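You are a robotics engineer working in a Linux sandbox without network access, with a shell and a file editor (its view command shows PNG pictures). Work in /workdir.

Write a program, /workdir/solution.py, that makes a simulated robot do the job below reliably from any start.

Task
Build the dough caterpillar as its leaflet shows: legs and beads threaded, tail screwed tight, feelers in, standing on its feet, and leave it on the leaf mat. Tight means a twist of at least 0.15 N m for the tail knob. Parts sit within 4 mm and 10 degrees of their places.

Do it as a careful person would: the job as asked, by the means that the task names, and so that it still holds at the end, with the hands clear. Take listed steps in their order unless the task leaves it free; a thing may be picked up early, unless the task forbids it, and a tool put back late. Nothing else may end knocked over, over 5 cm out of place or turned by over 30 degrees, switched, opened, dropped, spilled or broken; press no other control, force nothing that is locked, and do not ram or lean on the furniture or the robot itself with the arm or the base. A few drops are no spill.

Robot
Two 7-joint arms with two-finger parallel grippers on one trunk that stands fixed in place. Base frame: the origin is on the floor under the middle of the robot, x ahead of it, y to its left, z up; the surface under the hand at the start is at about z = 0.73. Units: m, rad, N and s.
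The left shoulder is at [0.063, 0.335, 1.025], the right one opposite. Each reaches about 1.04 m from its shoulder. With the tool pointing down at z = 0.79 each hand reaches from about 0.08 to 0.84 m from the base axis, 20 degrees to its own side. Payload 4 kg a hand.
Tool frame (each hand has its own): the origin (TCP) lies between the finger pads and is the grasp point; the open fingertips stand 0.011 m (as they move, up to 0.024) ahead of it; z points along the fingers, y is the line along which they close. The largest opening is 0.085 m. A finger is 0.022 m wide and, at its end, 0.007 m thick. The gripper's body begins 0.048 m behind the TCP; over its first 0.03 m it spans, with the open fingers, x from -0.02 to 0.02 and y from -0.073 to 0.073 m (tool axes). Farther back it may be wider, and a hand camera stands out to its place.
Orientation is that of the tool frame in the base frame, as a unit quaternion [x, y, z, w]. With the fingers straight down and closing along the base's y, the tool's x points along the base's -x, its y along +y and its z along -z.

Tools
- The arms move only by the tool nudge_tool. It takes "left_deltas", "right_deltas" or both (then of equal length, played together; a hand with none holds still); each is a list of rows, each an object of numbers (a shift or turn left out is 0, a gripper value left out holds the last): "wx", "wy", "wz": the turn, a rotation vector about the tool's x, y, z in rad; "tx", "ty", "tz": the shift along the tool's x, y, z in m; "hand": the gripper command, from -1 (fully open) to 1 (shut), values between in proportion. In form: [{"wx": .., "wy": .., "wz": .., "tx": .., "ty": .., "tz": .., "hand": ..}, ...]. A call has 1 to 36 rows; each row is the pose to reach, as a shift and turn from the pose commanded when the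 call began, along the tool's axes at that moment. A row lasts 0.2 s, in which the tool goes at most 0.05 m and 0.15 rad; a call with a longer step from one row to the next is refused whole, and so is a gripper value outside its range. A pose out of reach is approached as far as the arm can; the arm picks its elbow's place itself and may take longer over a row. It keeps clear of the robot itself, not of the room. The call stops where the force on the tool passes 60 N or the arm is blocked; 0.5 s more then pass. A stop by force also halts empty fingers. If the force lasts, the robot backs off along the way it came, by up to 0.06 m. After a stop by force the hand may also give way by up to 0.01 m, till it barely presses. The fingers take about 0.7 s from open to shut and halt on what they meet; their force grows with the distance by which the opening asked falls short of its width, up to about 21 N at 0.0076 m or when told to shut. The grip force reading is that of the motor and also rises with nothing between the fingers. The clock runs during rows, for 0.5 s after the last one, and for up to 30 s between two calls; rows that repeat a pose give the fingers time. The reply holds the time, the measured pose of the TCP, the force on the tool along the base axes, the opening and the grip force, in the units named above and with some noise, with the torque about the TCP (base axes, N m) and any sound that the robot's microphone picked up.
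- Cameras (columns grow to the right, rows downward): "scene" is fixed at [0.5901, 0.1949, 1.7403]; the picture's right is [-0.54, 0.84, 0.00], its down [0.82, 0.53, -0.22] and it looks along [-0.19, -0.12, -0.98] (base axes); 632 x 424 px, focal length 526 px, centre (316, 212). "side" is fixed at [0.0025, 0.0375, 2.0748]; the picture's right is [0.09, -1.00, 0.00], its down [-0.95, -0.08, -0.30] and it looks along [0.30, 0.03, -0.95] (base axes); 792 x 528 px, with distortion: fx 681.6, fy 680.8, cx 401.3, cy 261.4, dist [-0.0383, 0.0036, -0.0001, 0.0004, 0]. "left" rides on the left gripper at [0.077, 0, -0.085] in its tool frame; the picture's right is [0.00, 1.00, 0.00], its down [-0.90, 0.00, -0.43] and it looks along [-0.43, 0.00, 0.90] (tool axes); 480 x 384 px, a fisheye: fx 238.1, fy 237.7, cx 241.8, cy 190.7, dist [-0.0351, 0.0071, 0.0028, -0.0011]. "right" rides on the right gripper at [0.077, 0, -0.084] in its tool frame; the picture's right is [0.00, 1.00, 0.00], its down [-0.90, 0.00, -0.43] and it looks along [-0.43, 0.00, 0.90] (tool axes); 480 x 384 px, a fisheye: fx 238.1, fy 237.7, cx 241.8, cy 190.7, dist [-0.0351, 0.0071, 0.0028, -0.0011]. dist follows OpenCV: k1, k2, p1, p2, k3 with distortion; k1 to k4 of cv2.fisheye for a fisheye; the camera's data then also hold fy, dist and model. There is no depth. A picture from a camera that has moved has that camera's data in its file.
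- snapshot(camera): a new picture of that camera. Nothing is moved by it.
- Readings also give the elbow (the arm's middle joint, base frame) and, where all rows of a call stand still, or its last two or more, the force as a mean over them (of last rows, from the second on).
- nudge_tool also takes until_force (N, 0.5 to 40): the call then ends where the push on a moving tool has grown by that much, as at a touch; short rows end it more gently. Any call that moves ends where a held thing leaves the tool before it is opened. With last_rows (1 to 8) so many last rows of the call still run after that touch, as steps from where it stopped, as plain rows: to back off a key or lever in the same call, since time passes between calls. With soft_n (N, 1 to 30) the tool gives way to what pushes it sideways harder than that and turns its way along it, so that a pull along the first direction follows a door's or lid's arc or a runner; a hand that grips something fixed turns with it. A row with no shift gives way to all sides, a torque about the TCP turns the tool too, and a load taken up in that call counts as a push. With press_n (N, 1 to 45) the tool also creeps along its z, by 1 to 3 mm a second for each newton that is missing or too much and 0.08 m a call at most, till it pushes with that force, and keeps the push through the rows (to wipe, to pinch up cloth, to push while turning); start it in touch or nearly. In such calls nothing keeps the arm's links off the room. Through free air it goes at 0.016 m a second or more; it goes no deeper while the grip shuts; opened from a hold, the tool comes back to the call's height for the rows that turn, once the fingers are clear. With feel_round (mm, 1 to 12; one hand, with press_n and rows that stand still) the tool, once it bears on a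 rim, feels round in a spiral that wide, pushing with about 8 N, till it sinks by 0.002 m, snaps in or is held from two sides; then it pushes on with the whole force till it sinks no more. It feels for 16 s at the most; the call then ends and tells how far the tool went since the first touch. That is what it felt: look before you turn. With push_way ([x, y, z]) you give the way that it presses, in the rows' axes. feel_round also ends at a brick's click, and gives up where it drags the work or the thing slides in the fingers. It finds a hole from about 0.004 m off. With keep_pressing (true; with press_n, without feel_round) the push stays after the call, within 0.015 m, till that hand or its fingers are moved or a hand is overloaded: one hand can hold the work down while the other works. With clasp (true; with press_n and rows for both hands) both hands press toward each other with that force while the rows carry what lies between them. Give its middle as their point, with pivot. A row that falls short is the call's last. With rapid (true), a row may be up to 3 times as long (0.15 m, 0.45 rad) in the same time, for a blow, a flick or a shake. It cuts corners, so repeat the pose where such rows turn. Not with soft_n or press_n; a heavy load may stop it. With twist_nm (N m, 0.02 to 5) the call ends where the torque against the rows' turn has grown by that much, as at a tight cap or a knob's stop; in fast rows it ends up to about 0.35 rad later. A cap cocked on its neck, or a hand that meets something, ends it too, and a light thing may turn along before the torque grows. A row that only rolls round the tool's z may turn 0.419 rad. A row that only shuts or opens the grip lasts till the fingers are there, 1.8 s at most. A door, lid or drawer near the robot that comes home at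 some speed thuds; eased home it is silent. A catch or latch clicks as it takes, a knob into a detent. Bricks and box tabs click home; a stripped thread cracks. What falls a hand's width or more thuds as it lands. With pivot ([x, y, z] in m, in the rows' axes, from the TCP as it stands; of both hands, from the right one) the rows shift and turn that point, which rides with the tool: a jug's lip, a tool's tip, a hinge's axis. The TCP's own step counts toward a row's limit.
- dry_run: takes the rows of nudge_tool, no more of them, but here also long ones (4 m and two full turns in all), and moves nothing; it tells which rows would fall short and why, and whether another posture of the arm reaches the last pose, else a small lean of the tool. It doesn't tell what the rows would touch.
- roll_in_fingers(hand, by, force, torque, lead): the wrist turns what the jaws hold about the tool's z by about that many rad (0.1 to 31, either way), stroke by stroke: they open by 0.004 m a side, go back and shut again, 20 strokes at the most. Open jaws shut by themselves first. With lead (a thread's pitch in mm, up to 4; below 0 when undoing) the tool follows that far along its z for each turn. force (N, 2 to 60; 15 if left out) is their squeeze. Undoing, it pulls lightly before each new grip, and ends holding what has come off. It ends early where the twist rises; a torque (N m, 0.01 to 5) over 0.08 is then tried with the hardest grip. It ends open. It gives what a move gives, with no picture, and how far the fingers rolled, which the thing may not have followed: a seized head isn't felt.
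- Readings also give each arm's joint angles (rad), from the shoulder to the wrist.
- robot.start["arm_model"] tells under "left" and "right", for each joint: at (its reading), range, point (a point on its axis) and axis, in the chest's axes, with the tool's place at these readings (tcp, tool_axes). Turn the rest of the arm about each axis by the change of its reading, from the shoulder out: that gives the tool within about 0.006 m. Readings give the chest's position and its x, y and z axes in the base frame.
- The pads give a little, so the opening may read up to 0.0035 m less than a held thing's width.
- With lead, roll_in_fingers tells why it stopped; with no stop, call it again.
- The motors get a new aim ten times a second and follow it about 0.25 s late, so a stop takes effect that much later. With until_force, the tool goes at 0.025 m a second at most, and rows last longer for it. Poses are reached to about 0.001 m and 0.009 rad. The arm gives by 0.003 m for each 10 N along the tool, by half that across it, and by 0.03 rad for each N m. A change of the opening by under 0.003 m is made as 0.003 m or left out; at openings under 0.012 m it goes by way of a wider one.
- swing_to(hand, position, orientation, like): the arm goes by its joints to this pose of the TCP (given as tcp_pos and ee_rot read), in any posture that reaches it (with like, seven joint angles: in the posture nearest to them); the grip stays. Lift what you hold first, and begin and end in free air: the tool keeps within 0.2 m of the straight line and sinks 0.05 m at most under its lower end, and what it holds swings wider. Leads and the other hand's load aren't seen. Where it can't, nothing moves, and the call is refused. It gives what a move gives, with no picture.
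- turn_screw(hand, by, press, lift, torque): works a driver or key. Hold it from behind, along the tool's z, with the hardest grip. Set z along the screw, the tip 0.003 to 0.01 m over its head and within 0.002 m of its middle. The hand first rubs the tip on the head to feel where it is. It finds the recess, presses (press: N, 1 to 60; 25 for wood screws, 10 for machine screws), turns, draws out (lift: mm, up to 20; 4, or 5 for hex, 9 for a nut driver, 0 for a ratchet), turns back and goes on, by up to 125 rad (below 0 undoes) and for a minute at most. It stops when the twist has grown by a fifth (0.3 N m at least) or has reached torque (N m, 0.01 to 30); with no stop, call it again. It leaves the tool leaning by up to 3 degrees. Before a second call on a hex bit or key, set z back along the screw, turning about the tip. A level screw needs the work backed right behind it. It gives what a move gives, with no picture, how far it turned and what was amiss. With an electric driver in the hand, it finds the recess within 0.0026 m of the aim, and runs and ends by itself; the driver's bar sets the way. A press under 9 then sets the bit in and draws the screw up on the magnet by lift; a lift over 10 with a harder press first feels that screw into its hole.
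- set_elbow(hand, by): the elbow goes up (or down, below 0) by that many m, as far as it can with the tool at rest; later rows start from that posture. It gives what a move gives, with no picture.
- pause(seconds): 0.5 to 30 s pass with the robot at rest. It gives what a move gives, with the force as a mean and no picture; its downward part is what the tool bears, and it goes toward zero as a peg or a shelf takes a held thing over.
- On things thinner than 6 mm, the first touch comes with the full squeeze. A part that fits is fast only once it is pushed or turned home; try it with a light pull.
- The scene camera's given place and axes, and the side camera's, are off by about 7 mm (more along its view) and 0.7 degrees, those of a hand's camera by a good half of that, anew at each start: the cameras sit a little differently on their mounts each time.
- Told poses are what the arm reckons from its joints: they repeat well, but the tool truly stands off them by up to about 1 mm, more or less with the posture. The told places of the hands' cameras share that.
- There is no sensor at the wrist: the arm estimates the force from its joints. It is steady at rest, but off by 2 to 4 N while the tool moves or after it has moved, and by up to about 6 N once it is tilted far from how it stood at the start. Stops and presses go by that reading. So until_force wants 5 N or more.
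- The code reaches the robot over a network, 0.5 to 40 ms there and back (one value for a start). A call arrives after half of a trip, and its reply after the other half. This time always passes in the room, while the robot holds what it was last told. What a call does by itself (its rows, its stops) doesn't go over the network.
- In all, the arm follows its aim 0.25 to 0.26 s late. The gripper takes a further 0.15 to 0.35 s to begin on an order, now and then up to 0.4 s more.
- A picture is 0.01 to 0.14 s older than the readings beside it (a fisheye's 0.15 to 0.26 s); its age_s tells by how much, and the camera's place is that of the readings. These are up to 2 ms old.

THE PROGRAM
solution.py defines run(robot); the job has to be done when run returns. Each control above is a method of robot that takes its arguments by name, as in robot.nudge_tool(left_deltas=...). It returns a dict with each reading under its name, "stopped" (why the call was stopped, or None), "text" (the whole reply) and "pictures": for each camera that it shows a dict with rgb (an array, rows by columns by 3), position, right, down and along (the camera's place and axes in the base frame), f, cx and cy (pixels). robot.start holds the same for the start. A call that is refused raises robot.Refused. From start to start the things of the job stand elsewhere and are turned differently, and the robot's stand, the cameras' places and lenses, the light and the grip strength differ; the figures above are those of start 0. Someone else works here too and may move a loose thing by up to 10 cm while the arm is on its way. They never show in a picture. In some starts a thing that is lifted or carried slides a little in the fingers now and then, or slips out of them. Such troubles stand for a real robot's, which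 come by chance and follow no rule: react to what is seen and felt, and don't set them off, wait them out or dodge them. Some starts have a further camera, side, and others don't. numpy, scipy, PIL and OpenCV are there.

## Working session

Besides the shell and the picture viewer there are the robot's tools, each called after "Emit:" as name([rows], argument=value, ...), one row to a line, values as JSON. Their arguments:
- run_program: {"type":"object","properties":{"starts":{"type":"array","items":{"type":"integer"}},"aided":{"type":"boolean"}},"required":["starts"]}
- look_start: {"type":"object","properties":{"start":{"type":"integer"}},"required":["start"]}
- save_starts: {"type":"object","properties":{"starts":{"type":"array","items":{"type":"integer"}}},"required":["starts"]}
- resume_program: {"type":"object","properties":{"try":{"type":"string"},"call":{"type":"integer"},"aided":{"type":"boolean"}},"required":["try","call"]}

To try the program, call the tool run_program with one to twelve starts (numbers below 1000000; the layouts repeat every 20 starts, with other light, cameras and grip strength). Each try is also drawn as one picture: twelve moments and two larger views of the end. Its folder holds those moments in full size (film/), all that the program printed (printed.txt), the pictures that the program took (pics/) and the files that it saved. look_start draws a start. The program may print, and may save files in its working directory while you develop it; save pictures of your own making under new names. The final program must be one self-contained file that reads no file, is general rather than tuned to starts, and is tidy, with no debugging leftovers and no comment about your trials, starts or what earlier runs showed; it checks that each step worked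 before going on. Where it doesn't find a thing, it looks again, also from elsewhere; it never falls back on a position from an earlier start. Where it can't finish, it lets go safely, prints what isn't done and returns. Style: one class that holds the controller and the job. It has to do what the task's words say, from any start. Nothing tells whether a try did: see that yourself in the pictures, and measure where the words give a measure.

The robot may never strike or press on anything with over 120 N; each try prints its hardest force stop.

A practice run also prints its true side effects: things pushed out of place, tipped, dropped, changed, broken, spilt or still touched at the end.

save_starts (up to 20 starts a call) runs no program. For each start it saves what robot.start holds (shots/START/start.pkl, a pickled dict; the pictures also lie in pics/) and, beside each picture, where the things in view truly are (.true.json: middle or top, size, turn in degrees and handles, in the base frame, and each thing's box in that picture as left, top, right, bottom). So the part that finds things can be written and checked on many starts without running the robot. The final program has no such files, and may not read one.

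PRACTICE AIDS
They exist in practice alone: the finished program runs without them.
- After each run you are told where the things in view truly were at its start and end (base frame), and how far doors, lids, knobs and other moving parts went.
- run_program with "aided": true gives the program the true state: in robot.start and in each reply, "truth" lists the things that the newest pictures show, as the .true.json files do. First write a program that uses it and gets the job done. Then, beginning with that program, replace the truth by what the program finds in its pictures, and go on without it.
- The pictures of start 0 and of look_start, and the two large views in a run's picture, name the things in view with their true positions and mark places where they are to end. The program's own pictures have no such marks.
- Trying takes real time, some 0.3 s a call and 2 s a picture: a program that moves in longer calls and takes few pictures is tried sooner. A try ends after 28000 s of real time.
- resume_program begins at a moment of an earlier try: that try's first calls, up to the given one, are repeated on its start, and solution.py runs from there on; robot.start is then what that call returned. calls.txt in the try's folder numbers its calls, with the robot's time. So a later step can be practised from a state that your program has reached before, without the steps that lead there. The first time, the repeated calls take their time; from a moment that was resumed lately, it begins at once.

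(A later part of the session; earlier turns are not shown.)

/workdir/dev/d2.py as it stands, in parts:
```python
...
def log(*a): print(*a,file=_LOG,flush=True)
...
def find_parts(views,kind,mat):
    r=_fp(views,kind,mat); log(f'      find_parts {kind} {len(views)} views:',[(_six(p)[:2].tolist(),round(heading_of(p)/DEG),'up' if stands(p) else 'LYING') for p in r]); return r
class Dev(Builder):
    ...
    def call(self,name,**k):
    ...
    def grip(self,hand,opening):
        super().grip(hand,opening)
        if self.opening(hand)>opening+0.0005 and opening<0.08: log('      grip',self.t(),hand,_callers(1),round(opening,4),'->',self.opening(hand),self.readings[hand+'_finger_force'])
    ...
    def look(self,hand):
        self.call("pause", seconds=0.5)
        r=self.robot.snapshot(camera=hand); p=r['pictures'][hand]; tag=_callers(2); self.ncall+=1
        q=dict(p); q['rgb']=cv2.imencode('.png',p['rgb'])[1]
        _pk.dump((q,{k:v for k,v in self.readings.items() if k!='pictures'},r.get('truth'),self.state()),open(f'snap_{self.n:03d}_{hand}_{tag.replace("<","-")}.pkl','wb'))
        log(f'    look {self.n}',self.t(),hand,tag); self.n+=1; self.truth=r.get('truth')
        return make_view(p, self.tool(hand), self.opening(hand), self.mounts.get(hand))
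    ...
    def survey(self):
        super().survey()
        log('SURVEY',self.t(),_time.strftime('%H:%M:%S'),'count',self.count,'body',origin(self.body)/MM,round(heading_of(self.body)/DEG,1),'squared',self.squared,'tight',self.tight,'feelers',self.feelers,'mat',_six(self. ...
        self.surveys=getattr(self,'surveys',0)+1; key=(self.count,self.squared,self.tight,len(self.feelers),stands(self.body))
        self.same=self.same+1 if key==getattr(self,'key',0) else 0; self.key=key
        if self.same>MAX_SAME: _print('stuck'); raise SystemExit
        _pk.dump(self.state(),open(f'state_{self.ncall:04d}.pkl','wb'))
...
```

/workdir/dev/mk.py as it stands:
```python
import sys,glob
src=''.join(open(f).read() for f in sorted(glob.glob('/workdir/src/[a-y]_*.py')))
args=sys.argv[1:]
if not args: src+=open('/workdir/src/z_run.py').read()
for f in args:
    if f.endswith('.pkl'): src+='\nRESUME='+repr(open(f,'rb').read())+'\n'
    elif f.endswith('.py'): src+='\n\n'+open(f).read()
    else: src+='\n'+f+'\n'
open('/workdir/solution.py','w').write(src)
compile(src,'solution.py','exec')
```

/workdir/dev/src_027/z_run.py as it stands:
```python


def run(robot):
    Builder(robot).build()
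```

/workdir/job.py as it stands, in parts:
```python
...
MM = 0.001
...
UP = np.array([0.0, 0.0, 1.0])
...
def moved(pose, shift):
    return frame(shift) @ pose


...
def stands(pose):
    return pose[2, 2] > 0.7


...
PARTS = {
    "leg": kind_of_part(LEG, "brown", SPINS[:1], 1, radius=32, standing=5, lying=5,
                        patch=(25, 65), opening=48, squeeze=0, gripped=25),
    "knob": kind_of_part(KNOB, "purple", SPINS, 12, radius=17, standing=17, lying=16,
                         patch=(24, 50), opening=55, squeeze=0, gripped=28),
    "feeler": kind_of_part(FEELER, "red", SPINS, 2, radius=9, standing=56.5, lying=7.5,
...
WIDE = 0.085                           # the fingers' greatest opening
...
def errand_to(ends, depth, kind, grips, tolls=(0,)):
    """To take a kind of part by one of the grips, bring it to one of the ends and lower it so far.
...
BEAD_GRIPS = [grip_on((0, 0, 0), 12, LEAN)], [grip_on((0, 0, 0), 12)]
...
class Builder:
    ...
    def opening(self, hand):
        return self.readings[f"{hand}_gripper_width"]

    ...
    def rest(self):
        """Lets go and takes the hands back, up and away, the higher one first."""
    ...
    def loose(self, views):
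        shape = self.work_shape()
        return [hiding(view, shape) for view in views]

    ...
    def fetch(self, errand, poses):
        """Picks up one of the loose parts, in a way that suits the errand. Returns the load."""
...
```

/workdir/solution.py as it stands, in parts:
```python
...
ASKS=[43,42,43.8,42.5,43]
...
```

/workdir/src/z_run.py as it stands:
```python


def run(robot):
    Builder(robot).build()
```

```bash
cd /workdir; for s in 11 13; do grep -E "^S |##|ERR|SOUND|held \[" runs/035_start$s/log.txt | cut -c1-570; done
```

```text
S 17.92207792207792
      held [-0.7 -0.1 -0.6 -0.   0.1 -0. ] change [-0.1 -0.1 -0.2 -0.   0.1 -0. ] w 0.0435 true-est [-0.03  0.38  0.04] tilt 0 yaw 100.0 vs 91
      held [-0.7 -0.1 -0.6 -0.   0.1 -0. ] change [-0. -0.  0.  0.  0.  0.] w 0.0428 true-est [  1.06  -6.9  -50.23] tilt 0 yaw 106.0 vs 91
  ## red 43 43.5/0.8(1.1) up 43.5/0.9 | 43.5/0.2(1.1) up 43.5/0.1 | 43.5/0.1(1.1) up 43.5/0.0 | 43.5/0.1(1.2) up 43.5/0.1 | 43.5/0.0(1.1) up 43.5/0.1 | 42.8/0.4(1.1) up 42.8/0.2 | 42.8/0.0(1.2) up 42.8/0.0 | 42.8/0.0(1.1) up 42.8/0.0 | 42.8/0.0(1.1) up 42.8/0.1 | 42.8/0.1(1.1) up 42.8/0.1 | 42.8/0.0(1.1) up 42.8/0.1 | 42.8/0.0(1.1) up 42.8/0.0 | 42.8/0.0(1.1) up 42.8/0.0 | 42.8/0.1(1.1) up 42.8/0.1 |
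      held [-0.6 -0.1 -6.5  0.1 -0.8 -0. ] change [-0.2 -0.1 -6.4  0.1 -0.8 -0. ] w 0.0428 true-est [-0.23  0.04 -0.36] tilt 13 yaw 71.0 vs 86
      held [-0.7 -0.1 -7.3  0.1 -1.6 -0. ] change [-0.1 -0.  -0.8  0.  -0.8  0. ] w 0.0428 true-est [-0.16  0.19  0.02] tilt 15 yaw 71.0 vs 87
  ## orange 42 42.8/0.4(1.3) up 42.8/1.0 | 42.2/0.8(1.1) up 42.5/1.8 | 42.5/0.5(1.1) up 42.8/1.0 | 42.2/0.6(1.3) up 42.5/0.9 | 42.5/0.5(0.9) up 42.8/1.1 | 42.8/0.3(1.3) up 42.8/0.9 | 42.2/0.4(1.1) up 42.5/1.2 | 42.5/0.1(1.1) up 42.8/1.2 | 42.8/0.7(1.3) up 42.8/1.3 | 42.2/0.8(1.1) up 42.2/0.6 | 42.8/0.2(1.1) up 42.8/1.2 | 42.2/0.6(1.3) up 42.2/1.0 | 42.5/0.7(1.1) up 42.8/0.8 | 42.8/0.7(1.2) up 42.8/1.0 |
      held [ 0.  -0.1 -0.2 -0.   0.1  0. ] change [ 0.  -0.1  0.1 -0.   0.1  0. ] w 0.0445 true-est [ 0.3  -0.46 -0.55] tilt 0 yaw 59.0 vs -120
      held [-0.  -0.1  4.4 -0.2  0.5 -0. ] change [-0.   0.   4.6 -0.2  0.4 -0. ] w 0.0439 true-est [-90.9   21.72 -51.77] tilt 90 yaw -106.0 vs -120
  ## orange 43.8 44.5/0.2(1.3) up 44.5/0.6 | 44.5/0.0(1.1) up 43.9/0.1 | 43.9/0.1(1.5) up 43.9/0.1 | 43.9/0.1(1.1) up 43.9/0.1 | 43.9/0.1(1.1) up 43.9/0.1 | 43.9/0.0(1.1) up 43.9/0.1 | 43.9/0.1(1.1) up 43.9/0.1 | 43.9/0.0(1.1) up 43.9/0.1 | 43.9/0.0(1.1) up 43.9/0.1 | 43.9/0.1(1.1) up 43.9/0.1 | 43.9/0.1(1.1) up 43.9/0.0 | 43.9/0.1(1.1) up 43.9/0.1 | 43.9/0.0(1.1) up 43.9/0.0 | 43.9/0.0(1.2) up 43.9/0.0 |
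      held [ 0.5  0.1  0.1 -0.  -0.  -0. ] change [-0.   0.1 -0.1 -0.  -0.  -0. ] w 0.0428 true-est [ 0.45  1.4  -0.49] tilt 0 yaw 80.0 vs -89
      held [ 0.5  0.1 -2.1  0.   0.8 -0. ] change [-0.  -0.  -2.2  0.   0.8 -0. ] w 0.0432 true-est [  0.09   4.77 -47.76] tilt 0 yaw 76.0 vs -90
  ## blue 42.5 42.8/1.0(1.4) up 42.8/1.1 | 42.8/0.3(1.1) up 42.8/0.8 | 43.2/0.7(1.1) up 43.2/0.4 | 43.2/0.0(1.1) up 43.2/0.1 | 42.5/0.9(1.0) up 42.8/0.8 | 42.8/0.5(1.1) up 42.8/0.2 | 42.8/0.0(1.1) up 42.8/0.2 | 42.8/0.1(1.1) up 42.8/0.0 | 42.8/0.6(1.9) up 42.8/0.1 | 42.8/0.1(0.9) up 42.8/0.1 | 42.8/0.0(1.1) up 42.8/0.0 | 43.2/0.1(1.1) up 43.2/0.1 | 43.2/0.1(1.3) up 43.2/0.0 | 43.2/0.0(1.1) up 43.2/0.0 |
      held [-0.3 -0.   0.  -0.   0.1 -0. ] change [-0.  -0.   0.  -0.   0.1 -0. ] w 0.0432 true-est [-0.39 -0.01 -0.36] tilt 0 yaw 70.0 vs 178
      held [-0.3 -0.   0.  -0.   0.1 -0. ] change [ 0.  0.  0. -0. -0. -0.] w 0.0432 true-est [ -1.25  -0.45 -50.51] tilt 0 yaw 72.0 vs 178
  ## blue 43 43.2/0.9(1.3) up 43.2/0.2 | 43.2/0.1(1.1) up 43.2/0.2 | 43.2/0.1(0.9) up 43.2/0.1 | 43.2/0.1(1.1) up 43.2/0.0 | 43.2/0.1(1.1) up 43.2/0.0 | 43.2/0.1(1.1) up 43.2/0.0 | 43.2/0.0(1.2) up 43.2/0.0 | 43.2/0.1(1.1) up 43.2/0.0 | 43.2/0.0(1.1) up 43.2/0.0 | 43.2/0.0(1.1) up 43.2/0.1 | 43.2/0.1(1.1) up 43.2/0.1 | 43.2/0.0(1.3) up 43.2/0.1 | 43.2/0.1(1.1) up 43.2/0.0 | 43.2/0.2(1.2) up 43.2/0.1 |
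S 44.41558441558442
      held [-0.2 -0.  -0.5  0.1 -0.8  0. ] change [-0.1 -0.  -1.1  0.1 -0.8  0. ] w 0.0436 true-est [-0.06  0.3  -0.75] tilt 0 yaw 66.0 vs 92
      held [-0.1 -0.  -0.4  0.1 -0.7  0. ] change [ 0.   0.   0.2 -0.   0.1 -0. ] w 0.0432 true-est [-0.26  0.22 -0.35] tilt 0 yaw 69.0 vs 92
  ## red 43 43.6/0.4(1.2) up 43.6/0.8 | 43.6/0.4(0.9) up 43.6/0.6 | 44.0/0.2(1.1) up 43.6/0.3 | 42.8/0.2(1.3) up 42.8/0.9 | 43.2/0.2(1.1) up 43.2/0.5 | 43.2/0.6(1.1) up 43.2/0.7 | 43.6/0.6(1.2) up 43.2/0.3 | 43.6/0.5(1.1) up 43.6/0.3 | 43.6/0.6(1.1) up 43.6/0.8 | 43.6/0.8(1.3) up 43.6/0.6 | 42.8/0.7(1.1) up 42.8/0.8 | 43.2/0.3(1.1) up 43.2/0.1 | 43.2/0.4(1.1) up 43.2/0.7 | 43.2/1.2(1.1) up 43.2/0.6 |
      held [-0.6 -0.   0.5 -0.  -0.   0. ] change [-0.  -0.  -0.1 -0.  -0.   0. ] w 0.0413 true-est [-0.82  0.57 -1.39] tilt 0 yaw 89.0 vs 148
      held [-0.2  0.1  0.9 -0.1 -0.8  0. ] change [ 0.4  0.1  0.4 -0.1 -0.8 -0. ] w 0.0404 true-est [-4.44  2.92 -1.13] tilt 0 yaw 93.0 vs 148
  ## orange 42 41.3/1.7(1.1) up 41.3/1.2 | 40.8/1.1(1.3) up 40.8/1.4 | 42.0/1.1(1.1) up 42.0/0.2 | 42.0/1.1(0.9) up 42.0/0.6 | 40.8/1.6(1.4) up 40.8/1.5 | 42.0/0.5!(2.1) up 42.0/0.7 | 42.0/1.0(0.9) up 42.0/0.5 | 43.2/0.1!(2.0) up 43.2/0.1 | 40.8/2.0(1.2) up 40.4/1.1 | 40.8/1.4(1.3) up 40.8/1.0 | 40.8/1.9(1.1) up 40.8/1.2 | 40.8/1.3(1.3) up 40.8/1.4 | 43.6/0.1!(2.0) up 43.6/0.0 | 40.4/0.8(1.3) up 40.4/1.1 |
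      held [-0.7  0.  -0.2  0.   0.   0. ] change [0. 0. 0. 0. 0. 0.] w 0.0444 true-est [  0.16   0.37 -50.07] tilt 0 yaw 85.0 vs 90
      held [-0.7  0.  -0.2  0.   0.   0. ] change [0. 0. 0. 0. 0. 0.] w 0.0444 true-est [  0.39   1.67 -50.17] tilt 0 yaw 76.0 vs 90
  ## orange 43.8 44.4/0.0(1.4) up 44.4/0.0 | 44.4/0.0(1.1) up 44.4/0.0 | 44.4/0.1(1.1) up 44.4/0.1 | 44.4/0.1(1.1) up 44.4/0.0 | 44.4/0.1(1.1) up 44.4/0.0 | 44.4/0.1(1.2) up 44.4/0.1 | 44.4/0.1(1.1) up 44.4/0.1 | 44.4/0.1(1.1) up 44.4/0.0 | 44.4/0.0(1.1) up 44.4/0.2 | 44.4/0.1(1.1) up 44.4/0.0 | 44.4/0.1(1.1) up 44.4/0.1 | 44.4/0.0(1.1) up 44.4/0.1 | 44.4/0.0(1.1) up 44.4/0.0 | 44.4/0.0(1.1) up 44.4/0.0 |
      held [-0.2 -0.3  0.3  0.1  0.  -0. ] change [ 0.1 -0.3  0.6  0.1  0.  -0. ] w 0.0423 true-est [-0.47  0.48 -0.63] tilt 0 yaw 67.0 vs -89
      held [-0.  -0.4  1.2  0.3  0.8 -0. ] change [ 0.2 -0.   0.9  0.2  0.8  0. ] w 0.0432 true-est [ 0.33 -2.44 -0.75] tilt 1 yaw 71.0 vs -89
  ## blue 42.5 42.3/1.0(1.1) up 42.3/1.0 | 42.8/0.7(1.1) up 42.8/0.9 | 42.8/1.0(1.1) up 42.8/0.3 | 42.8/0.7(1.3) up 42.8/1.0 | 40.8/0.9(1.3) up 40.8/0.4 | 41.3/1.6(1.1) up 40.8/1.0 | 43.2/0.3(1.1) up 43.2/0.4 | 43.2/0.5(1.1) up 43.2/0.5 | 42.3/0.8(1.2) up 42.3/0.9 | 42.3/0.8(1.1) up 42.3/0.5 | 42.8/1.0(1.1) up 42.8/1.0 | 42.8/0.2(1.1) up 42.8/0.7 | 42.8/0.5(1.1) up 42.8/0.8 | 43.2/0.6(1.2) up 43.2/0.8 |
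      held [ 0.   0.1  0.2 -0.  -0.   0. ] change [ 0.   0.1  0.1 -0.  -0.   0. ] w 0.0432 true-est [-0.04  1.47 -0.24] tilt 0 yaw 93.0 vs -120
      held [-0.   0.2  0.2 -0.  -0.   0. ] change [-0.   0.1 -0.  -0.   0.  -0. ] w 0.0432 true-est [ 0.26  0.65 -0.56] tilt 0 yaw 94.0 vs -120
  ## blue 43 43.2/0.5(1.1) up 43.2/0.0 | 43.2/0.5(1.1) up 43.2/0.4 | 43.6/0.5(1.1) up 43.6/0.6 | 43.6/0.7(1.2) up 43.6/0.8 | 44.0/0.5(0.9) up 44.0/0.6 | 42.8/0.5(1.1) up 42.8/0.6 | 43.2/0.2(1.1) up 43.2/0.5 | 43.2/0.7(1.1) up 43.2/0.4 | 43.2/0.9(1.1) up 43.2/0.1 | 43.6/0.6(1.1) up 43.6/1.0 | 43.6/1.2(1.1) up 43.6/0.8 | 43.6/0.3(1.1) up 44.0/0.8 | 42.8/0.3(1.1) up 42.8/0.2 | 43.2/0.6(1.1) up 43.2/0.5 |
```

```bash
cd /workdir; cat > dev/x31.py <<'E'
def run(robot):
    global DEV
    b=DEV=Dev(robot); b.setbacks=0; b.truth=None
    b.survey()
    b.grip('right',0); log('S',b.readings['right_finger_force']/0.77); b.grip('right',WIDE)
    beads=[(k,p) for k in('red','orange','blue') for p in find_parts(b.loose(b.views),k,b.mat) if stands(p)]
    Dev.holds=lambda self,load: True
    for (kind,pose),asks in zip(beads,ASKS):
        PARTS[kind].squeeze=64*MM; out=[]
        try:
            e=errand_to([moved(pose,0.1*UP)],0.02,kind,BEAD_GRIPS[0])
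            load=b.fetch(e,[pose]); h=load.hand
            def st(): return f"{b.opening(h)/MM:.1f}/{b.readings[h+'_finger_force']}"+('!' if b.readings['stopped'] else '')
            for k in range(20):
                for a in asks:
                    t=b.readings['t']; b.grip(h,a*MM)
                    if a!=asks[-1] and b.opening(h)<a*MM-0.001: out.append('<<'+st())
                out.append(st()+f"({b.readings['t']-t:.1f})")
                b.grip(h,0.052)
            b.look(h)
        except RuntimeError as e: log('ERR',e)
        log('  ##',kind,asks,*out)
        b.rest()
E
python3 dev/mk.py dev/d2.py "ASKS=[(43,41.1),(44,42.1),(43,41.1),(44,42.1),(45,42.1)]" dev/x31.py
```

```text
(no output)
```

Emit:
run_program(starts=[11,13,2,9], aided=true)

```text
start 11: the program ran to its end; ended at 467 s after 402 calls; force stops 0; side effects: none; picture: runs/036_start11/film.png
truly, at the start (base frame, m): leaf mat top [0.535, 0.04, 0.732], turned -90.0 degrees; caterpillar head middle [0.489, 0.009, 0.864], turned -15.0 degrees; leg piece middle [0.346, 0.099, 0.735], turned -34.0 degrees; dough bead middle [0.365, -0.009, 0.748], turned 80.0 degrees; dough bead middle [0.466, 0.312, 0.748], turned 71.0 degrees; leg piece middle [0.371, -0.189, 0.735], turned 37.0 degrees; dough bead middle [0.372, -0.089, 0.748], turned 100.0 degrees; dough bead middle [0.334, 0.204, 0.748], turned 69.0 degrees; leg piece middle [0.336, 0.33, 0.735], turned 172.0 degrees; dough bead middle [0.483, -0.26, 0.748], turned 59.0 degrees; feeler middle [0.572, 0.332, 0.765], turned 119.0 degrees; feeler middle [0.595, 0.29, 0.765], turned 119.0 degrees; tail knob middle [0.579, -0.233, 0.747], turned -91.0 degrees; feeler block middle [0.584, 0.311, 0.741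], turned -61.0 degrees; door lever middle [0.089, 0.522, 1.021], turned to -0.0 degrees (shut 0.0, open 40.0); dough caterpillar leaflet middle [0.767, -0.067, 0.863], turned -88.0 degrees
truly, at the end (base frame, m): leaf mat top [0.535, 0.04, 0.732], turned -90.0 degrees; caterpillar head middle [0.489, 0.009, 0.864], turned -15.0 degrees; leg piece middle [0.346, 0.099, 0.735], turned -34.0 degrees; dough bead middle [0.365, -0.009, 0.748], turned 80.0 degrees; dough bead middle [0.467, 0.312, 0.748], turned 71.0 degrees; leg piece middle [0.371, -0.189, 0.735], turned 37.0 degrees; dough bead middle [0.372, -0.089, 0.748], turned 106.0 degrees; dough bead middle [0.334, 0.205, 0.748], turned 75.0 degrees; leg piece middle [0.336, 0.33, 0.735], turned 172.0 degrees; dough bead middle [0.482, -0.259, 0.748], turned 57.0 degrees; feeler middle [0.572, 0.332, 0.765], turned 119.0 degrees; feeler middle [0.595, 0.29, 0.765], turned 119.0 degrees; tail knob middle [0.579, -0.233, 0.747], turned -91.0 degrees; feeler block middle [0.584, 0.311, 0.741], turned -61.0 degrees; heart middle [0.467, -0.383, 0.739], turned -80.0 degrees; dough caterpillar leaflet middle [0.767, -0.067, 0.863], turned -88.0 degrees
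truly, parts that move: door lever turns from 0 (shut) to 40 (open) degrees: -0 at the start, -0 to -0 on the way, -0 at the end

start 13: the program ran to its end; ended at 407 s after 338 calls; force stops 0; side effects: none; picture: runs/036_start13/film.png
truly, at the start (base frame, m): leaf mat top [0.535, 0.04, 0.732], turned -90.0 degrees; caterpillar head middle [0.551, -0.007, 0.864], turned 20.0 degrees; leg piece middle [0.338, 0.082, 0.735], turned 0.0 degrees; dough bead middle [0.389, 0.005, 0.748], turned 92.0 degrees; dough bead middle [0.51, 0.335, 0.748], turned 85.0 degrees; leg piece middle [0.397, -0.198, 0.735], turned 4.0 degrees; dough bead middle [0.382, -0.064, 0.748], turned 66.0 degrees; dough bead middle [0.379, 0.206, 0.748], turned 67.0 degrees; leg piece middle [0.416, 0.332, 0.735], turned -172.0 degrees; dough bead middle [0.498, -0.215, 0.748], turned 89.0 degrees; feeler middle [0.618, 0.331, 0.765], turned 78.0 degrees; feeler middle [0.608, 0.284, 0.765], turned 78.0 degrees; tail knob middle [0.595, -0.205, 0.747], turned -59.0 degrees; feeler block middle [0.613, 0.307, 0.741], turned -102.0 degrees
truly, at the end (base frame, m): leaf mat top [0.535, 0.04, 0.732], turned -90.0 degrees; caterpillar head middle [0.551, -0.007, 0.864], turned 20.0 degrees; leg piece middle [0.338, 0.082, 0.735], turned 0.0 degrees; dough bead middle [0.388, 0.002, 0.748], turned 95.0 degrees; dough bead middle [0.51, 0.336, 0.748], turned 82.0 degrees; leg piece middle [0.397, -0.198, 0.735], turned 4.0 degrees; dough bead middle [0.382, -0.063, 0.748], turned 68.0 degrees; dough bead middle [0.378, 0.143, 0.748], turned 66.0 degrees; leg piece middle [0.416, 0.332, 0.735], turned -172.0 degrees; dough bead middle [0.495, -0.214, 0.748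], turned 89.0 degrees; feeler middle [0.618, 0.331, 0.765], turned 78.0 degrees; feeler middle [0.608, 0.284, 0.765], turned 78.0 degrees; tail knob middle [0.595, -0.205, 0.747], turned -59.0 degrees; feeler block middle [0.613, 0.307, 0.741], turned -102.0 degrees; heart middle [0.467, -0.383, 0.739], turned -80.0 degrees; door lever middle [0.088, 0.522, 1.021], turned to -0.0 degrees (shut 0.0, open 40.0)
truly, parts that move: door lever turns from 0 (shut) to 40 (open) degrees: -0 at the start, -0 to -0 on the way, -0 at the end

start 2: the program ran to its end; ended at 496 s after 402 calls; force stops 0; side effects: none; picture: runs/036_start2/film.png
truly, at the start (base frame, m): leaf mat top [0.535, 0.04, 0.732], turned -90.0 degrees; caterpillar head middle [0.541, 0.079, 0.864], turned -8.0 degrees; leg piece middle [0.334, 0.08, 0.735], turned -29.0 degrees; dough bead middle [0.357, -0.003, 0.748], turned 88.0 degrees; dough bead middle [0.479, 0.336, 0.748], turned 81.0 degrees; leg piece middle [0.375, -0.221, 0.735], turned 36.0 degrees; dough bead middle [0.356, -0.12, 0.748], turned 98.0 degrees; dough bead middle [0.338, 0.176, 0.748], turned 116.0 degrees; leg piece middle [0.394, 0.342, 0.735], turned -177.0 degrees; dough bead middle [0.478, -0.215, 0.748], turned 120.0 degrees; feeler middle [0.584, 0.366, 0.765], turned 56.0 degrees; feeler middle [0.557, 0.326, 0.765], turned 56.0 degrees; tail knob middle [0.632, -0.224, 0.747], turned -92.0 degrees; door lever middle [0.089, 0.522, 1.021], turned to -0.0 degrees (shut 0.0, open 40.0); feeler block middle [0.571, 0.346, 0.741], turned -124.0 degrees
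truly, at the end (base frame, m): leaf mat top [0.535, 0.04, 0.732], turned -90.0 degrees; caterpillar head middle [0.541, 0.079, 0.864], turned -8.0 degrees; leg piece middle [0.334, 0.08, 0.735], turned -29.0 degrees; dough bead middle [0.355, -0.002, 0.748], turned 81.0 degrees; dough bead middle [0.48, 0.338, 0.748], turned 73.0 degrees; leg piece middle [0.375, -0.221, 0.735], turned 36.0 degrees; dough bead middle [0.355, -0.12, 0.748], turned 102.0 degrees; dough bead middle [0.338, 0.176, 0.748], turned 112.0 degrees; leg piece middle [0.394, 0.342, 0.735], turned -177.0 degrees; dough bead middle [0.481, -0.212, 0.748], turned 118.0 degrees; feeler middle [0.584, 0.366, 0.765], turned 56.0 degrees; feeler middle [0.557, 0.326, 0.765], turned 56.0 degrees; tail knob middle [0.632, -0.224, 0.747], turned -92.0 degrees; feeler block middle [0.571, 0.346, 0.741], turned -124.0 degrees; heart middle [0.467, -0.383, 0.739], turned -80.0 degrees; door lever middle [0.089, 0.522, 1.021], turned to -0.0 degrees (shut 0.0, open 40.0)
truly, parts that move: door lever turns from 0 (shut) to 40 (open) degrees: -0 at the start, -0 to -0 on the way, -0 at the end

start 9: the program ran to its end; ended at 492 s after 403 calls; force stops 0; side effects: none; picture: runs/036_start9/film.png
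truly, at the start (base frame, m): leaf mat top [0.535, 0.04, 0.732], turned -90.0 degrees; caterpillar head middle [0.55, 0.033, 0.864], turned -23.0 degrees; leg piece middle [0.367, 0.09, 0.735], turned -20.0 degrees; dough bead middle [0.354, 0.009, 0.748], turned 74.0 degrees; dough bead middle [0.486, 0.283, 0.748], turned 91.0 degrees; leg piece middle [0.378, -0.227, 0.735], turned 4.0 degrees; dough bead middle [0.382, -0.091, 0.748], turned 82.0 degrees; dough bead middle [0.35, 0.176, 0.748], turned 93.0 degrees; leg piece middle [0.333, 0.286, 0.735], turned 166.0 degrees; dough bead middle [0.498, -0.267, 0.748], turned 116.0 degrees; feeler middle [0.575, 0.332, 0.765], turned 65.0 degrees; feeler middle [0.554, 0.289, 0.765], turned 65.0 degrees; tail knob middle [0.639, -0.238, 0.747], turned -69.0 degrees; dough caterpillar leaflet middle [0.762, 0.067, 0.863], turned -90.0 degrees; feeler block middle [0.565, 0.31, 0.741], turned -115.0 degrees; heart middle [0.467, -0.383, 0.739], turned -80.0 degrees
truly, at the end (base frame, m): leaf mat top [0.535, 0.04, 0.732], turned -90.0 degrees; caterpillar head middle [0.55, 0.033, 0.864], turned -23.0 degrees; leg piece middle [0.367, 0.09, 0.735], turned -20.0 degrees; dough bead middle [0.355, 0.009, 0.748], turned 75.0 degrees; dough bead middle [0.489, 0.287, 0.748], turned 88.0 degrees; leg piece middle [0.378, -0.227, 0.735], turned 4.0 degrees; dough bead middle [0.382, -0.09, 0.748], turned 80.0 degrees; dough bead middle [0.349, 0.173, 0.748], turned 93.0 degrees; leg piece middle [0.333, 0.286, 0.735], turned 166.0 degrees; dough bead middle [0.494, -0.266, 0.748], turned 115.0 degrees; feeler middle [0.575, 0.332, 0.765], turned 65.0 degrees; feeler middle [0.554, 0.289, 0.765], turned 65.0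 degrees; tail knob middle [0.639, -0.238, 0.747], turned -69.0 degrees; feeler block middle [0.565, 0.31, 0.741], turned -115.0 degrees; heart middle [0.467, -0.383, 0.739], turned -80.0 degrees; door lever middle [0.089, 0.522, 1.021], turned to -0.0 degrees (shut 0.0, open 40.0)
truly, parts that move: door lever turns from 0 (shut) to 40 (open) degrees: -0 at the start, -0 to -0 on the way, -0 at the end
```

```bash
cd /workdir; for s in 11 13 2 9; do grep -E "^S |##|ERR|SOUND|held \[" runs/036_start$s/log.txt | cut -c1-570; done
```

```text
S 17.92207792207792
  ## red (43, 41.1) 42.5/2.0!(1.8) 42.5/1.4!(1.4) 41.1/1.7(1.2) 41.1/1.9(1.1) 41.1/1.3(0.9) 41.1/1.8(0.9) 40.8/1.8(1.2) 40.8/1.6(1.1) 40.8/1.3(1.1) 41.1/1.6(1.2) 40.8/1.3(1.2) 42.8/0.0(0.7) 42.8/0.1(0.7) 42.8/0.0(0.7) 42.8/0.1(0.7) 42.8/0.1(0.7) 42.8/0.2(0.7) 42.8/0.1(0.7) 42.8/0.1(0.7) 42.8/0.1(0.7)
  ## orange (44, 42.1) 42.2/1.0(1.3) 43.9/0.0(0.7) 43.9/0.1(0.7) 43.9/0.0(0.7) 43.9/0.1(0.7) 43.9/0.1(0.7) 43.9/0.1(0.7) 43.9/0.1(0.7) 43.9/0.0(0.7) 43.9/0.1(0.7) 43.9/0.0(0.7) 43.9/0.0(0.8) 43.9/0.1(0.7) 43.9/0.1(0.7) 43.9/0.0(0.7) 43.9/0.2(0.7) 43.9/0.1(0.7) 43.9/0.0(0.7) 43.9/0.2(0.7) 43.9/0.2(0.7)
  ## orange (43, 41.1) 41.1/1.4(0.9) 41.1/2.2(0.9) 41.1/1.0(0.9) 41.1/1.2(0.9) 41.1/1.6(1.1) 41.1/1.5(0.9) 42.5/0.7!(1.5) 40.8/1.3(0.9) 40.8/0.7(1.1) 40.8/1.0(0.9) 40.8/1.2(0.9) 40.8/1.3(1.1) 40.8/1.5(0.9) 40.8/0.9(1.1) 40.8/1.6(1.0) 40.8/1.2(0.9) 40.8/1.1(1.1) 40.8/1.5(0.9) 40.8/1.7(1.3) 40.8/1.3(1.1)
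  ## blue (44, 42.1) 43.9/0.0(0.7) 43.9/0.1(0.7) 43.9/0.0(0.7) 43.9/0.1(0.7) 43.9/0.0(0.7) 43.9/0.0(0.7) 43.9/0.0(0.7) 43.9/0.0(0.7) 43.9/0.1(0.7) 43.9/0.2(0.7) 43.9/0.1(0.7) 43.9/0.1(0.7) 43.9/0.1(0.8) 43.9/0.1(0.7) 43.9/0.1(0.7) 43.9/0.1(0.7) 43.9/0.1(0.8) 43.9/0.0(0.7) 43.9/0.0(0.7) 43.9/0.1(0.7)
  ## blue (45, 42.1) 42.5/0.4(1.2) 36.0/7.3(1.2) 36.0/7.4(1.2) 42.2/0.6(1.2) 42.5/1.0(1.2) 42.8/0.8(1.2) 42.2/1.2(1.2) 42.5/0.4(1.2) 42.8/0.4(1.2) 42.2/0.3(1.2) 42.5/0.5(1.2) 42.8/0.8(1.2) 42.8/0.1(1.2) 42.2/1.2(1.2) 42.5/0.0(1.2) 42.8/0.7(1.2) 42.2/0.1(1.2) 42.5/0.4(1.2) 42.8/0.5(1.2) 42.2/0.6(1.2)
S 44.285714285714285
  ## red (43, 41.1) 40.0/1.8(1.1) 40.8/1.6(1.1) 41.3/0.1!(1.6) 43.2/0.0(0.7) 43.2/0.0(0.7) 43.2/0.0(0.7) 43.2/0.1(0.7) 43.2/0.0(0.7) 40.4/0.7(1.2) 40.4/0.7(1.2) 40.8/0.8(1.2) 40.8/0.1(1.2) 42.8/0.1(0.7) 42.8/0.0(0.8) 42.8/0.1(0.7) 42.8/0.0(0.7) 42.8/0.0(0.7) 42.8/0.0(0.8) 42.8/0.0(0.7) 42.8/0.1(0.7)
  ## orange (44, 42.1) 41.6/0.7(1.2) 42.0/0.5(1.2) 41.3/1.2(0.9) 41.6/1.1(1.2) 41.6/0.7(1.2) 42.0/0.9(1.3) 41.3/1.1(1.1) 42.0/1.3!(1.2) 41.6/0.9(0.9) 42.0/0.6(1.2) 41.3/1.4(1.1) 41.6/0.8(1.1) 41.6/1.3(1.2) 41.3/1.1(1.1) 41.6/1.3(1.1) 41.6/1.1(1.2) 41.6/0.5(1.3) 42.0/1.0(1.2) 41.3/0.6(1.1) 41.6/0.8(1.2)
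  ## orange (43, 41.1) 40.0/1.8(1.2) 40.4/1.1(1.1) 41.3/0.7!(1.3) 40.0/1.0(1.1) 40.4/1.1(1.1) 42.3/0.0!(1.6) 40.8/0.4(1.2) 42.8/0.1(0.7) 42.8/0.0(0.7) 42.8/0.0(0.7) 42.8/0.0(0.7) 42.8/0.1(0.7) 42.8/0.1(0.7) 42.8/0.0(0.7) 42.8/0.0(0.7) 42.8/0.1(0.7) 42.8/0.0(0.7) 42.8/0.1(0.7) 42.8/0.0(0.7) 42.8/0.0(0.7)
ERR the part isn't between the fingers
  ## blue (44, 42.1)
  ## blue (45, 42.1) 40.8/1.1(1.2) 41.3/1.6(1.2) 41.3/1.5(1.2) 41.3/1.3(1.2) 42.0/0.4(1.2) 41.3/1.0(1.2) 41.3/1.3(1.2) 42.3/0.9(1.2) 41.3/1.7(1.2) 42.0/0.6(1.2) 41.3/1.7(1.2) 42.3/0.5(1.2) 40.8/1.4(1.2) 42.0/1.1(1.2) 42.0/1.1(1.2) 41.3/1.3(1.2) 41.3/2.4(1.4) 42.3/0.9(1.2) 40.8/1.7(1.2) 41.3/1.2(1.2)
S 24.025974025974026
  ## red (43, 41.1) 41.1/1.7(0.9) 41.1/1.3(0.9) 41.1/2.3(0.9) 41.1/2.0(0.9) 41.1/1.5(0.9) 41.1/1.8(0.9) 41.1/0.7(1.1) 41.1/1.6(1.1) 41.7/0.0!(1.8) 41.7/0.0!(1.6) 40.8/1.4(1.3) 42.9/0.1(0.8) 42.9/0.1(0.7) 42.9/0.0(0.7) 42.9/0.0(0.7) 42.9/0.0(0.7) 42.9/0.0(0.7) 42.9/0.1(0.7) 42.9/0.0(0.7) 42.9/0.1(0.7)
  ## orange (44, 42.1) 42.0/1.1(1.2) 42.9/0.1!(1.7) 42.9/0.0!(1.6) 42.3/1.1!(1.7) 41.7/1.0(1.2) 42.3/0.1!(1.6) 42.9/0.1!(1.7) 42.0/0.9(1.2) 50.1/0.2(1.2) 42.3/0.8!(1.4) 41.7/0.9(1.2) 42.0/0.5(1.2) 36.3/0.1(1.2) 42.0/0.2!(1.5) 41.7/1.0(1.2) 42.0/0.3(1.3) 44.1/0.0(0.8) 44.1/0.1(0.8) 44.1/0.1(0.8) 44.1/0.1(0.8)
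  ## orange (43, 41.1) 41.1/1.8(1.0) 41.1/1.9(1.2) 41.1/1.6(1.0) 41.7/1.5(1.1) 41.7/1.8(1.2) 41.7/1.8(0.9) 41.7/1.2(1.1) 41.7/2.2(1.1) 41.7/1.7(1.1) 41.7/1.8(0.9) 41.7/1.0(1.1) 41.7/1.8(1.1) 41.7/1.5(1.1) 41.7/2.1(1.1) 41.7/1.3(1.1) 41.7/1.7(1.1) 41.7/1.7(0.9) 41.7/1.9(1.1) 41.1/1.0(1.1) 41.1/1.7(1.2)
  ## blue (44, 42.1) 41.7/1.8(0.9) 42.9/0.2!(1.6) 42.3/0.6!(1.6) 41.7/0.9(1.2) 42.0/0.7(1.2) 50.7/0.0(1.2) 41.7/1.2(1.2) 42.3/0.2!(1.5) 42.0/1.4(1.2) 39.3/0.1(1.2) 43.5/0.0(0.7) 44.1/0.0(0.7) 44.1/0.0(0.7) 44.1/0.1(0.7) 44.1/0.0(0.7) 44.1/0.1(0.8) 44.1/0.1(0.8) 44.1/0.0(0.8) 44.1/0.2(0.8) 44.1/0.1(0.8)
  ## blue (45, 42.1) 42.9/0.6(1.2) 42.0/0.9(1.2) 42.3/1.0(1.2) 38.1/11.5(1.2) 36.9/9.3(1.2) 37.2/10.4(1.2) 42.3/0.9(1.3) 38.1/0.0(1.3) 42.0/1.1(1.2) 42.3/0.3(1.2) 36.3/9.0(1.2) 42.0/1.3(1.2) 42.3/1.0(1.2) 40.8/3.7(1.2) 42.3/0.7(1.2) 36.3/7.8(1.2) 42.3/0.4(1.2) 42.3/0.5(1.2) 37.2/0.1(1.3) 42.9/1.4(1.2)
S 27.92207792207792
  ## red (43, 41.1) 41.1/1.3(1.1) 40.8/1.1(1.1) 41.1/0.3!(2.0) 40.8/0.5(1.3) 42.9/0.1(0.8) 42.9/0.1(0.8) 42.9/0.0(0.8) 42.9/0.0(0.8) 42.9/0.0(0.8) 42.9/0.1(0.8) 42.9/0.1(0.7) 42.9/0.0(0.7) 42.9/0.1(0.7) 42.9/0.1(0.7) 42.9/0.0(0.7) 42.9/0.1(0.7) 42.9/0.0(0.7) 42.9/0.1(0.7) 42.9/0.0(0.7) 42.9/0.0(0.7)
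  ## orange (44, 42.1) 42.0/1.2(1.2) 41.7/1.7(1.3) 42.0/1.0(1.2) 41.7/1.0(1.1) 42.3/0.2!(1.8) 42.0/1.1(1.2) 37.5/13.6(0.9) 41.7/1.6(1.2) 42.0/1.9(1.3) 41.7/1.4(1.2) 42.0/1.3(1.2) 41.7/1.2(0.9) 42.0/1.5(1.2) 41.7/1.4(1.2) 42.0/1.1(1.2) 41.7/1.2(1.1) 42.0/1.1(1.2) 42.3/0.4!(1.9) 42.0/0.7(1.3) 41.7/1.3(1.0)
  ## orange (43, 41.1) 41.1/1.8(1.5) 41.1/2.2(0.9) 41.1/1.2(1.1) 40.8/1.7(1.1) 40.8/1.8(1.1) 40.8/2.0(1.1) 42.0/0.7!(1.6) 41.1/1.6(1.0) 40.8/1.6(0.9) 42.3/0.0!(1.8) 40.8/1.5(1.1) 42.0/0.3!(1.8) 42.0/0.1!(1.6) 40.8/1.4(1.0) 40.8/1.2(1.2) 40.8/0.7(1.1) 40.8/2.0(0.9) 40.8/1.8(1.1) 42.0/0.2!(1.6) 40.8/1.2(1.1)
  ## blue (44, 42.1) 41.7/0.5(1.2) 42.0/0.3(1.2) 44.1/0.0(0.7) 44.1/0.1(0.7) 44.1/0.1(0.7) 43.5/0.2(0.7) 43.5/0.1(0.7) 43.5/0.1(0.7) 43.5/0.1(0.7) 43.5/0.0(0.7) 43.5/0.0(0.7) 43.5/0.1(0.7) 43.5/0.1(0.7) 43.5/0.1(0.7) 43.5/0.0(0.7) 43.5/0.0(0.8) 43.5/0.1(0.8) 43.5/0.0(0.8) 43.5/0.0(0.8) 43.5/0.0(0.8)
  ## blue (45, 42.1) 40.5/4.3(1.2) 42.3/0.5(1.2) 42.0/2.4(1.3) 42.3/0.9(1.2) 42.3/0.4(1.2) 41.7/2.0(1.2) 42.0/1.4(1.2) 42.3/0.6(1.2) 36.9/10.5(1.2) 42.3/0.9(1.2) 42.9/1.4(1.2) 42.0/1.1(1.2) 42.3/0.7(1.2) 39.9/3.4(1.2) 42.3/1.1(1.3) 41.7/1.7(1.2) 36.0/9.3(1.3) 42.3/1.0(1.2) 37.2/11.7(1.3) 36.3/9.2(1.2)
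```

```bash
cd /workdir; cat > dev/x31.py <<'E'
def run(robot):
    global DEV
    b=DEV=Dev(robot); b.setbacks=0; b.truth=None
    def order(h,asks):
        t=b.readings['t']; b.call('nudge_tool',**{h+'_deltas':[{'hand':1-2*a*MM/WIDE} for a in asks]})
        return f"{b.opening(h)/MM:.1f}/{b.readings[h+'_finger_force']}"+('!' if b.readings['stopped'] else '')+f"({b.readings['t']-t:.1f})"
    for seq in ASKS:
        out=[]
        for k in range(3):
            b.grip('right',0.052)
            for asks in seq: o=order('right',asks)
            b.call('pause',seconds=0.5); out.append(o+f" {b.opening('right')/MM:.1f} |")
        log('  ## free',seq,*out)
    b.survey()
    beads=[(k,p) for k in('red','orange','blue') for p in find_parts(b.loose(b.views),k,b.mat) if stands(p)]
    Dev.holds=lambda self,load: True
    for (kind,pose),seq in zip(beads,ASKS):
        PARTS[kind].squeeze=52*MM; out=[]
        try:
            e=errand_to([moved(pose,0.1*UP)],0.02,kind,BEAD_GRIPS[0])
            load=b.fetch(e,[pose]); h=load.hand
            for k in range(20):
                for asks in seq: o=order(h,asks)
                out.append(o)
                b.grip(h,0.052)
        except RuntimeError as e: log('ERR',e)
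        log('  ##',kind,seq,*out)
        b.rest()
E
python3 dev/mk.py dev/d2.py "ASKS=[[(43,),(40,41.6)],[(41,42.6)],[(41,41,42.6)],[(43,),(40,40,41.6)],[(41,41,41,42.6)]]" dev/x31.py
```

```text
(no output)
```

Emit:
run_program(starts=[9,13], aided=true)

```text
start 9: the program ran to its end; ended at 547 s after 382 calls; force stops 0; side effects: none; picture: runs/037_start9/film.png
truly, at the start (base frame, m): leaf mat top [0.535, 0.04, 0.732], turned -90.0 degrees; caterpillar head middle [0.55, 0.033, 0.864], turned -23.0 degrees; leg piece middle [0.367, 0.09, 0.735], turned -20.0 degrees; dough bead middle [0.354, 0.009, 0.748], turned 74.0 degrees; dough bead middle [0.486, 0.283, 0.748], turned 91.0 degrees; leg piece middle [0.378, -0.227, 0.735], turned 4.0 degrees; dough bead middle [0.382, -0.091, 0.748], turned 82.0 degrees; dough bead middle [0.35, 0.176, 0.748], turned 93.0 degrees; leg piece middle [0.333, 0.286, 0.735], turned 166.0 degrees; dough bead middle [0.498, -0.267, 0.748], turned 116.0 degrees; feeler middle [0.575, 0.332, 0.765], turned 65.0 degrees; feeler middle [0.554, 0.289, 0.765], turned 65.0 degrees; tail knob middle [0.639, -0.238, 0.747], turned -69.0 degrees; dough caterpillar leaflet middle [0.762, 0.067, 0.863], turned -90.0 degrees; feeler block middle [0.565, 0.31, 0.741], turned -115.0 degrees; heart middle [0.467, -0.383, 0.739], turned -80.0 degrees
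truly, at the end (base frame, m): leaf mat top [0.535, 0.04, 0.732], turned -90.0 degrees; caterpillar head middle [0.55, 0.033, 0.864], turned -23.0 degrees; leg piece middle [0.367, 0.09, 0.735], turned -20.0 degrees; dough bead middle [0.353, 0.007, 0.748], turned 76.0 degrees; dough bead middle [0.488, 0.288, 0.748], turned 89.0 degrees; leg piece middle [0.378, -0.227, 0.735], turned 4.0 degrees; dough bead middle [0.381, -0.089, 0.748], turned 76.0 degrees; dough bead middle [0.348, 0.176, 0.748], turned 94.0 degrees; leg piece middle [0.333, 0.286, 0.735], turned 166.0 degrees; dough bead middle [0.495, -0.266, 0.748], turned 115.0 degrees; feeler middle [0.554, 0.289, 0.765], turned 65.0 degrees; tail knob middle [0.639, -0.238, 0.747], turned -69.0 degrees; feeler block middle [0.565, 0.31, 0.741], turned -115.0 degrees; heart middle [0.467, -0.383, 0.739], turned -80.0 degrees; door lever middle [0.089, 0.522, 1.021], turned to -0.0 degrees (shut 0.0, open 40.0); flower middle [0.56, -0.395, 0.739], turned -55.0 degrees
truly, parts that move: door lever turns from 0 (shut) to 40 (open) degrees: -0 at the start, -0 to -0 on the way, -0 at the end

start 13: the program ran to its end; ended at 529 s after 381 calls; force stops 0; side effects: none; picture: runs/037_start13/film.png
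truly, at the start (base frame, m): leaf mat top [0.535, 0.04, 0.732], turned -90.0 degrees; caterpillar head middle [0.551, -0.007, 0.864], turned 20.0 degrees; leg piece middle [0.338, 0.082, 0.735], turned 0.0 degrees; dough bead middle [0.389, 0.005, 0.748], turned 92.0 degrees; dough bead middle [0.51, 0.335, 0.748], turned 85.0 degrees; leg piece middle [0.397, -0.198, 0.735], turned 4.0 degrees; dough bead middle [0.382, -0.064, 0.748], turned 66.0 degrees; dough bead middle [0.379, 0.206, 0.748], turned 67.0 degrees; leg piece middle [0.416, 0.332, 0.735], turned -172.0 degrees; dough bead middle [0.498, -0.215, 0.748], turned 89.0 degrees; feeler middle [0.618, 0.331, 0.765], turned 78.0 degrees; feeler middle [0.608, 0.284, 0.765], turned 78.0 degrees; tail knob middle [0.595, -0.205, 0.747], turned -59.0 degrees; feeler block middle [0.613, 0.307, 0.741], turned -102.0 degrees
truly, at the end (base frame, m): leaf mat top [0.535, 0.04, 0.732], turned -90.0 degrees; caterpillar head middle [0.551, -0.007, 0.864], turned 20.0 degrees; leg piece middle [0.338, 0.082, 0.735], turned 0.0 degrees; dough bead middle [0.389, 0.002, 0.748], turned 96.0 degrees; dough bead middle [0.51, 0.337, 0.748], turned 77.0 degrees; leg piece middle [0.397, -0.198, 0.735], turned 4.0 degrees; dough bead middle [0.383, -0.062, 0.748], turned 72.0 degrees; dough bead middle [0.379, 0.204, 0.748], turned 73.0 degrees; leg piece middle [0.416, 0.332, 0.735], turned -172.0 degrees; dough bead middle [0.495, -0.213, 0.748], turned 88.0 degrees; feeler middle [0.618, 0.331, 0.765], turned 78.0 degrees; feeler middle [0.608, 0.284, 0.765], turned 78.0 degrees; tail knob middle [0.595, -0.205, 0.747], turned -59.0 degrees; feeler block middle [0.613, 0.307, 0.741], turned -102.0 degrees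; heart middle [0.467, -0.383, 0.739], turned -80.0 degrees; door lever middle [0.088, 0.522, 1.021], turned to -0.0 degrees (shut 0.0, open 40.0)
truly, parts that move: door lever turns from 0 (shut) to 40 (open) degrees: -0 at the start, -0 to -0 on the way, -0 at the end
```

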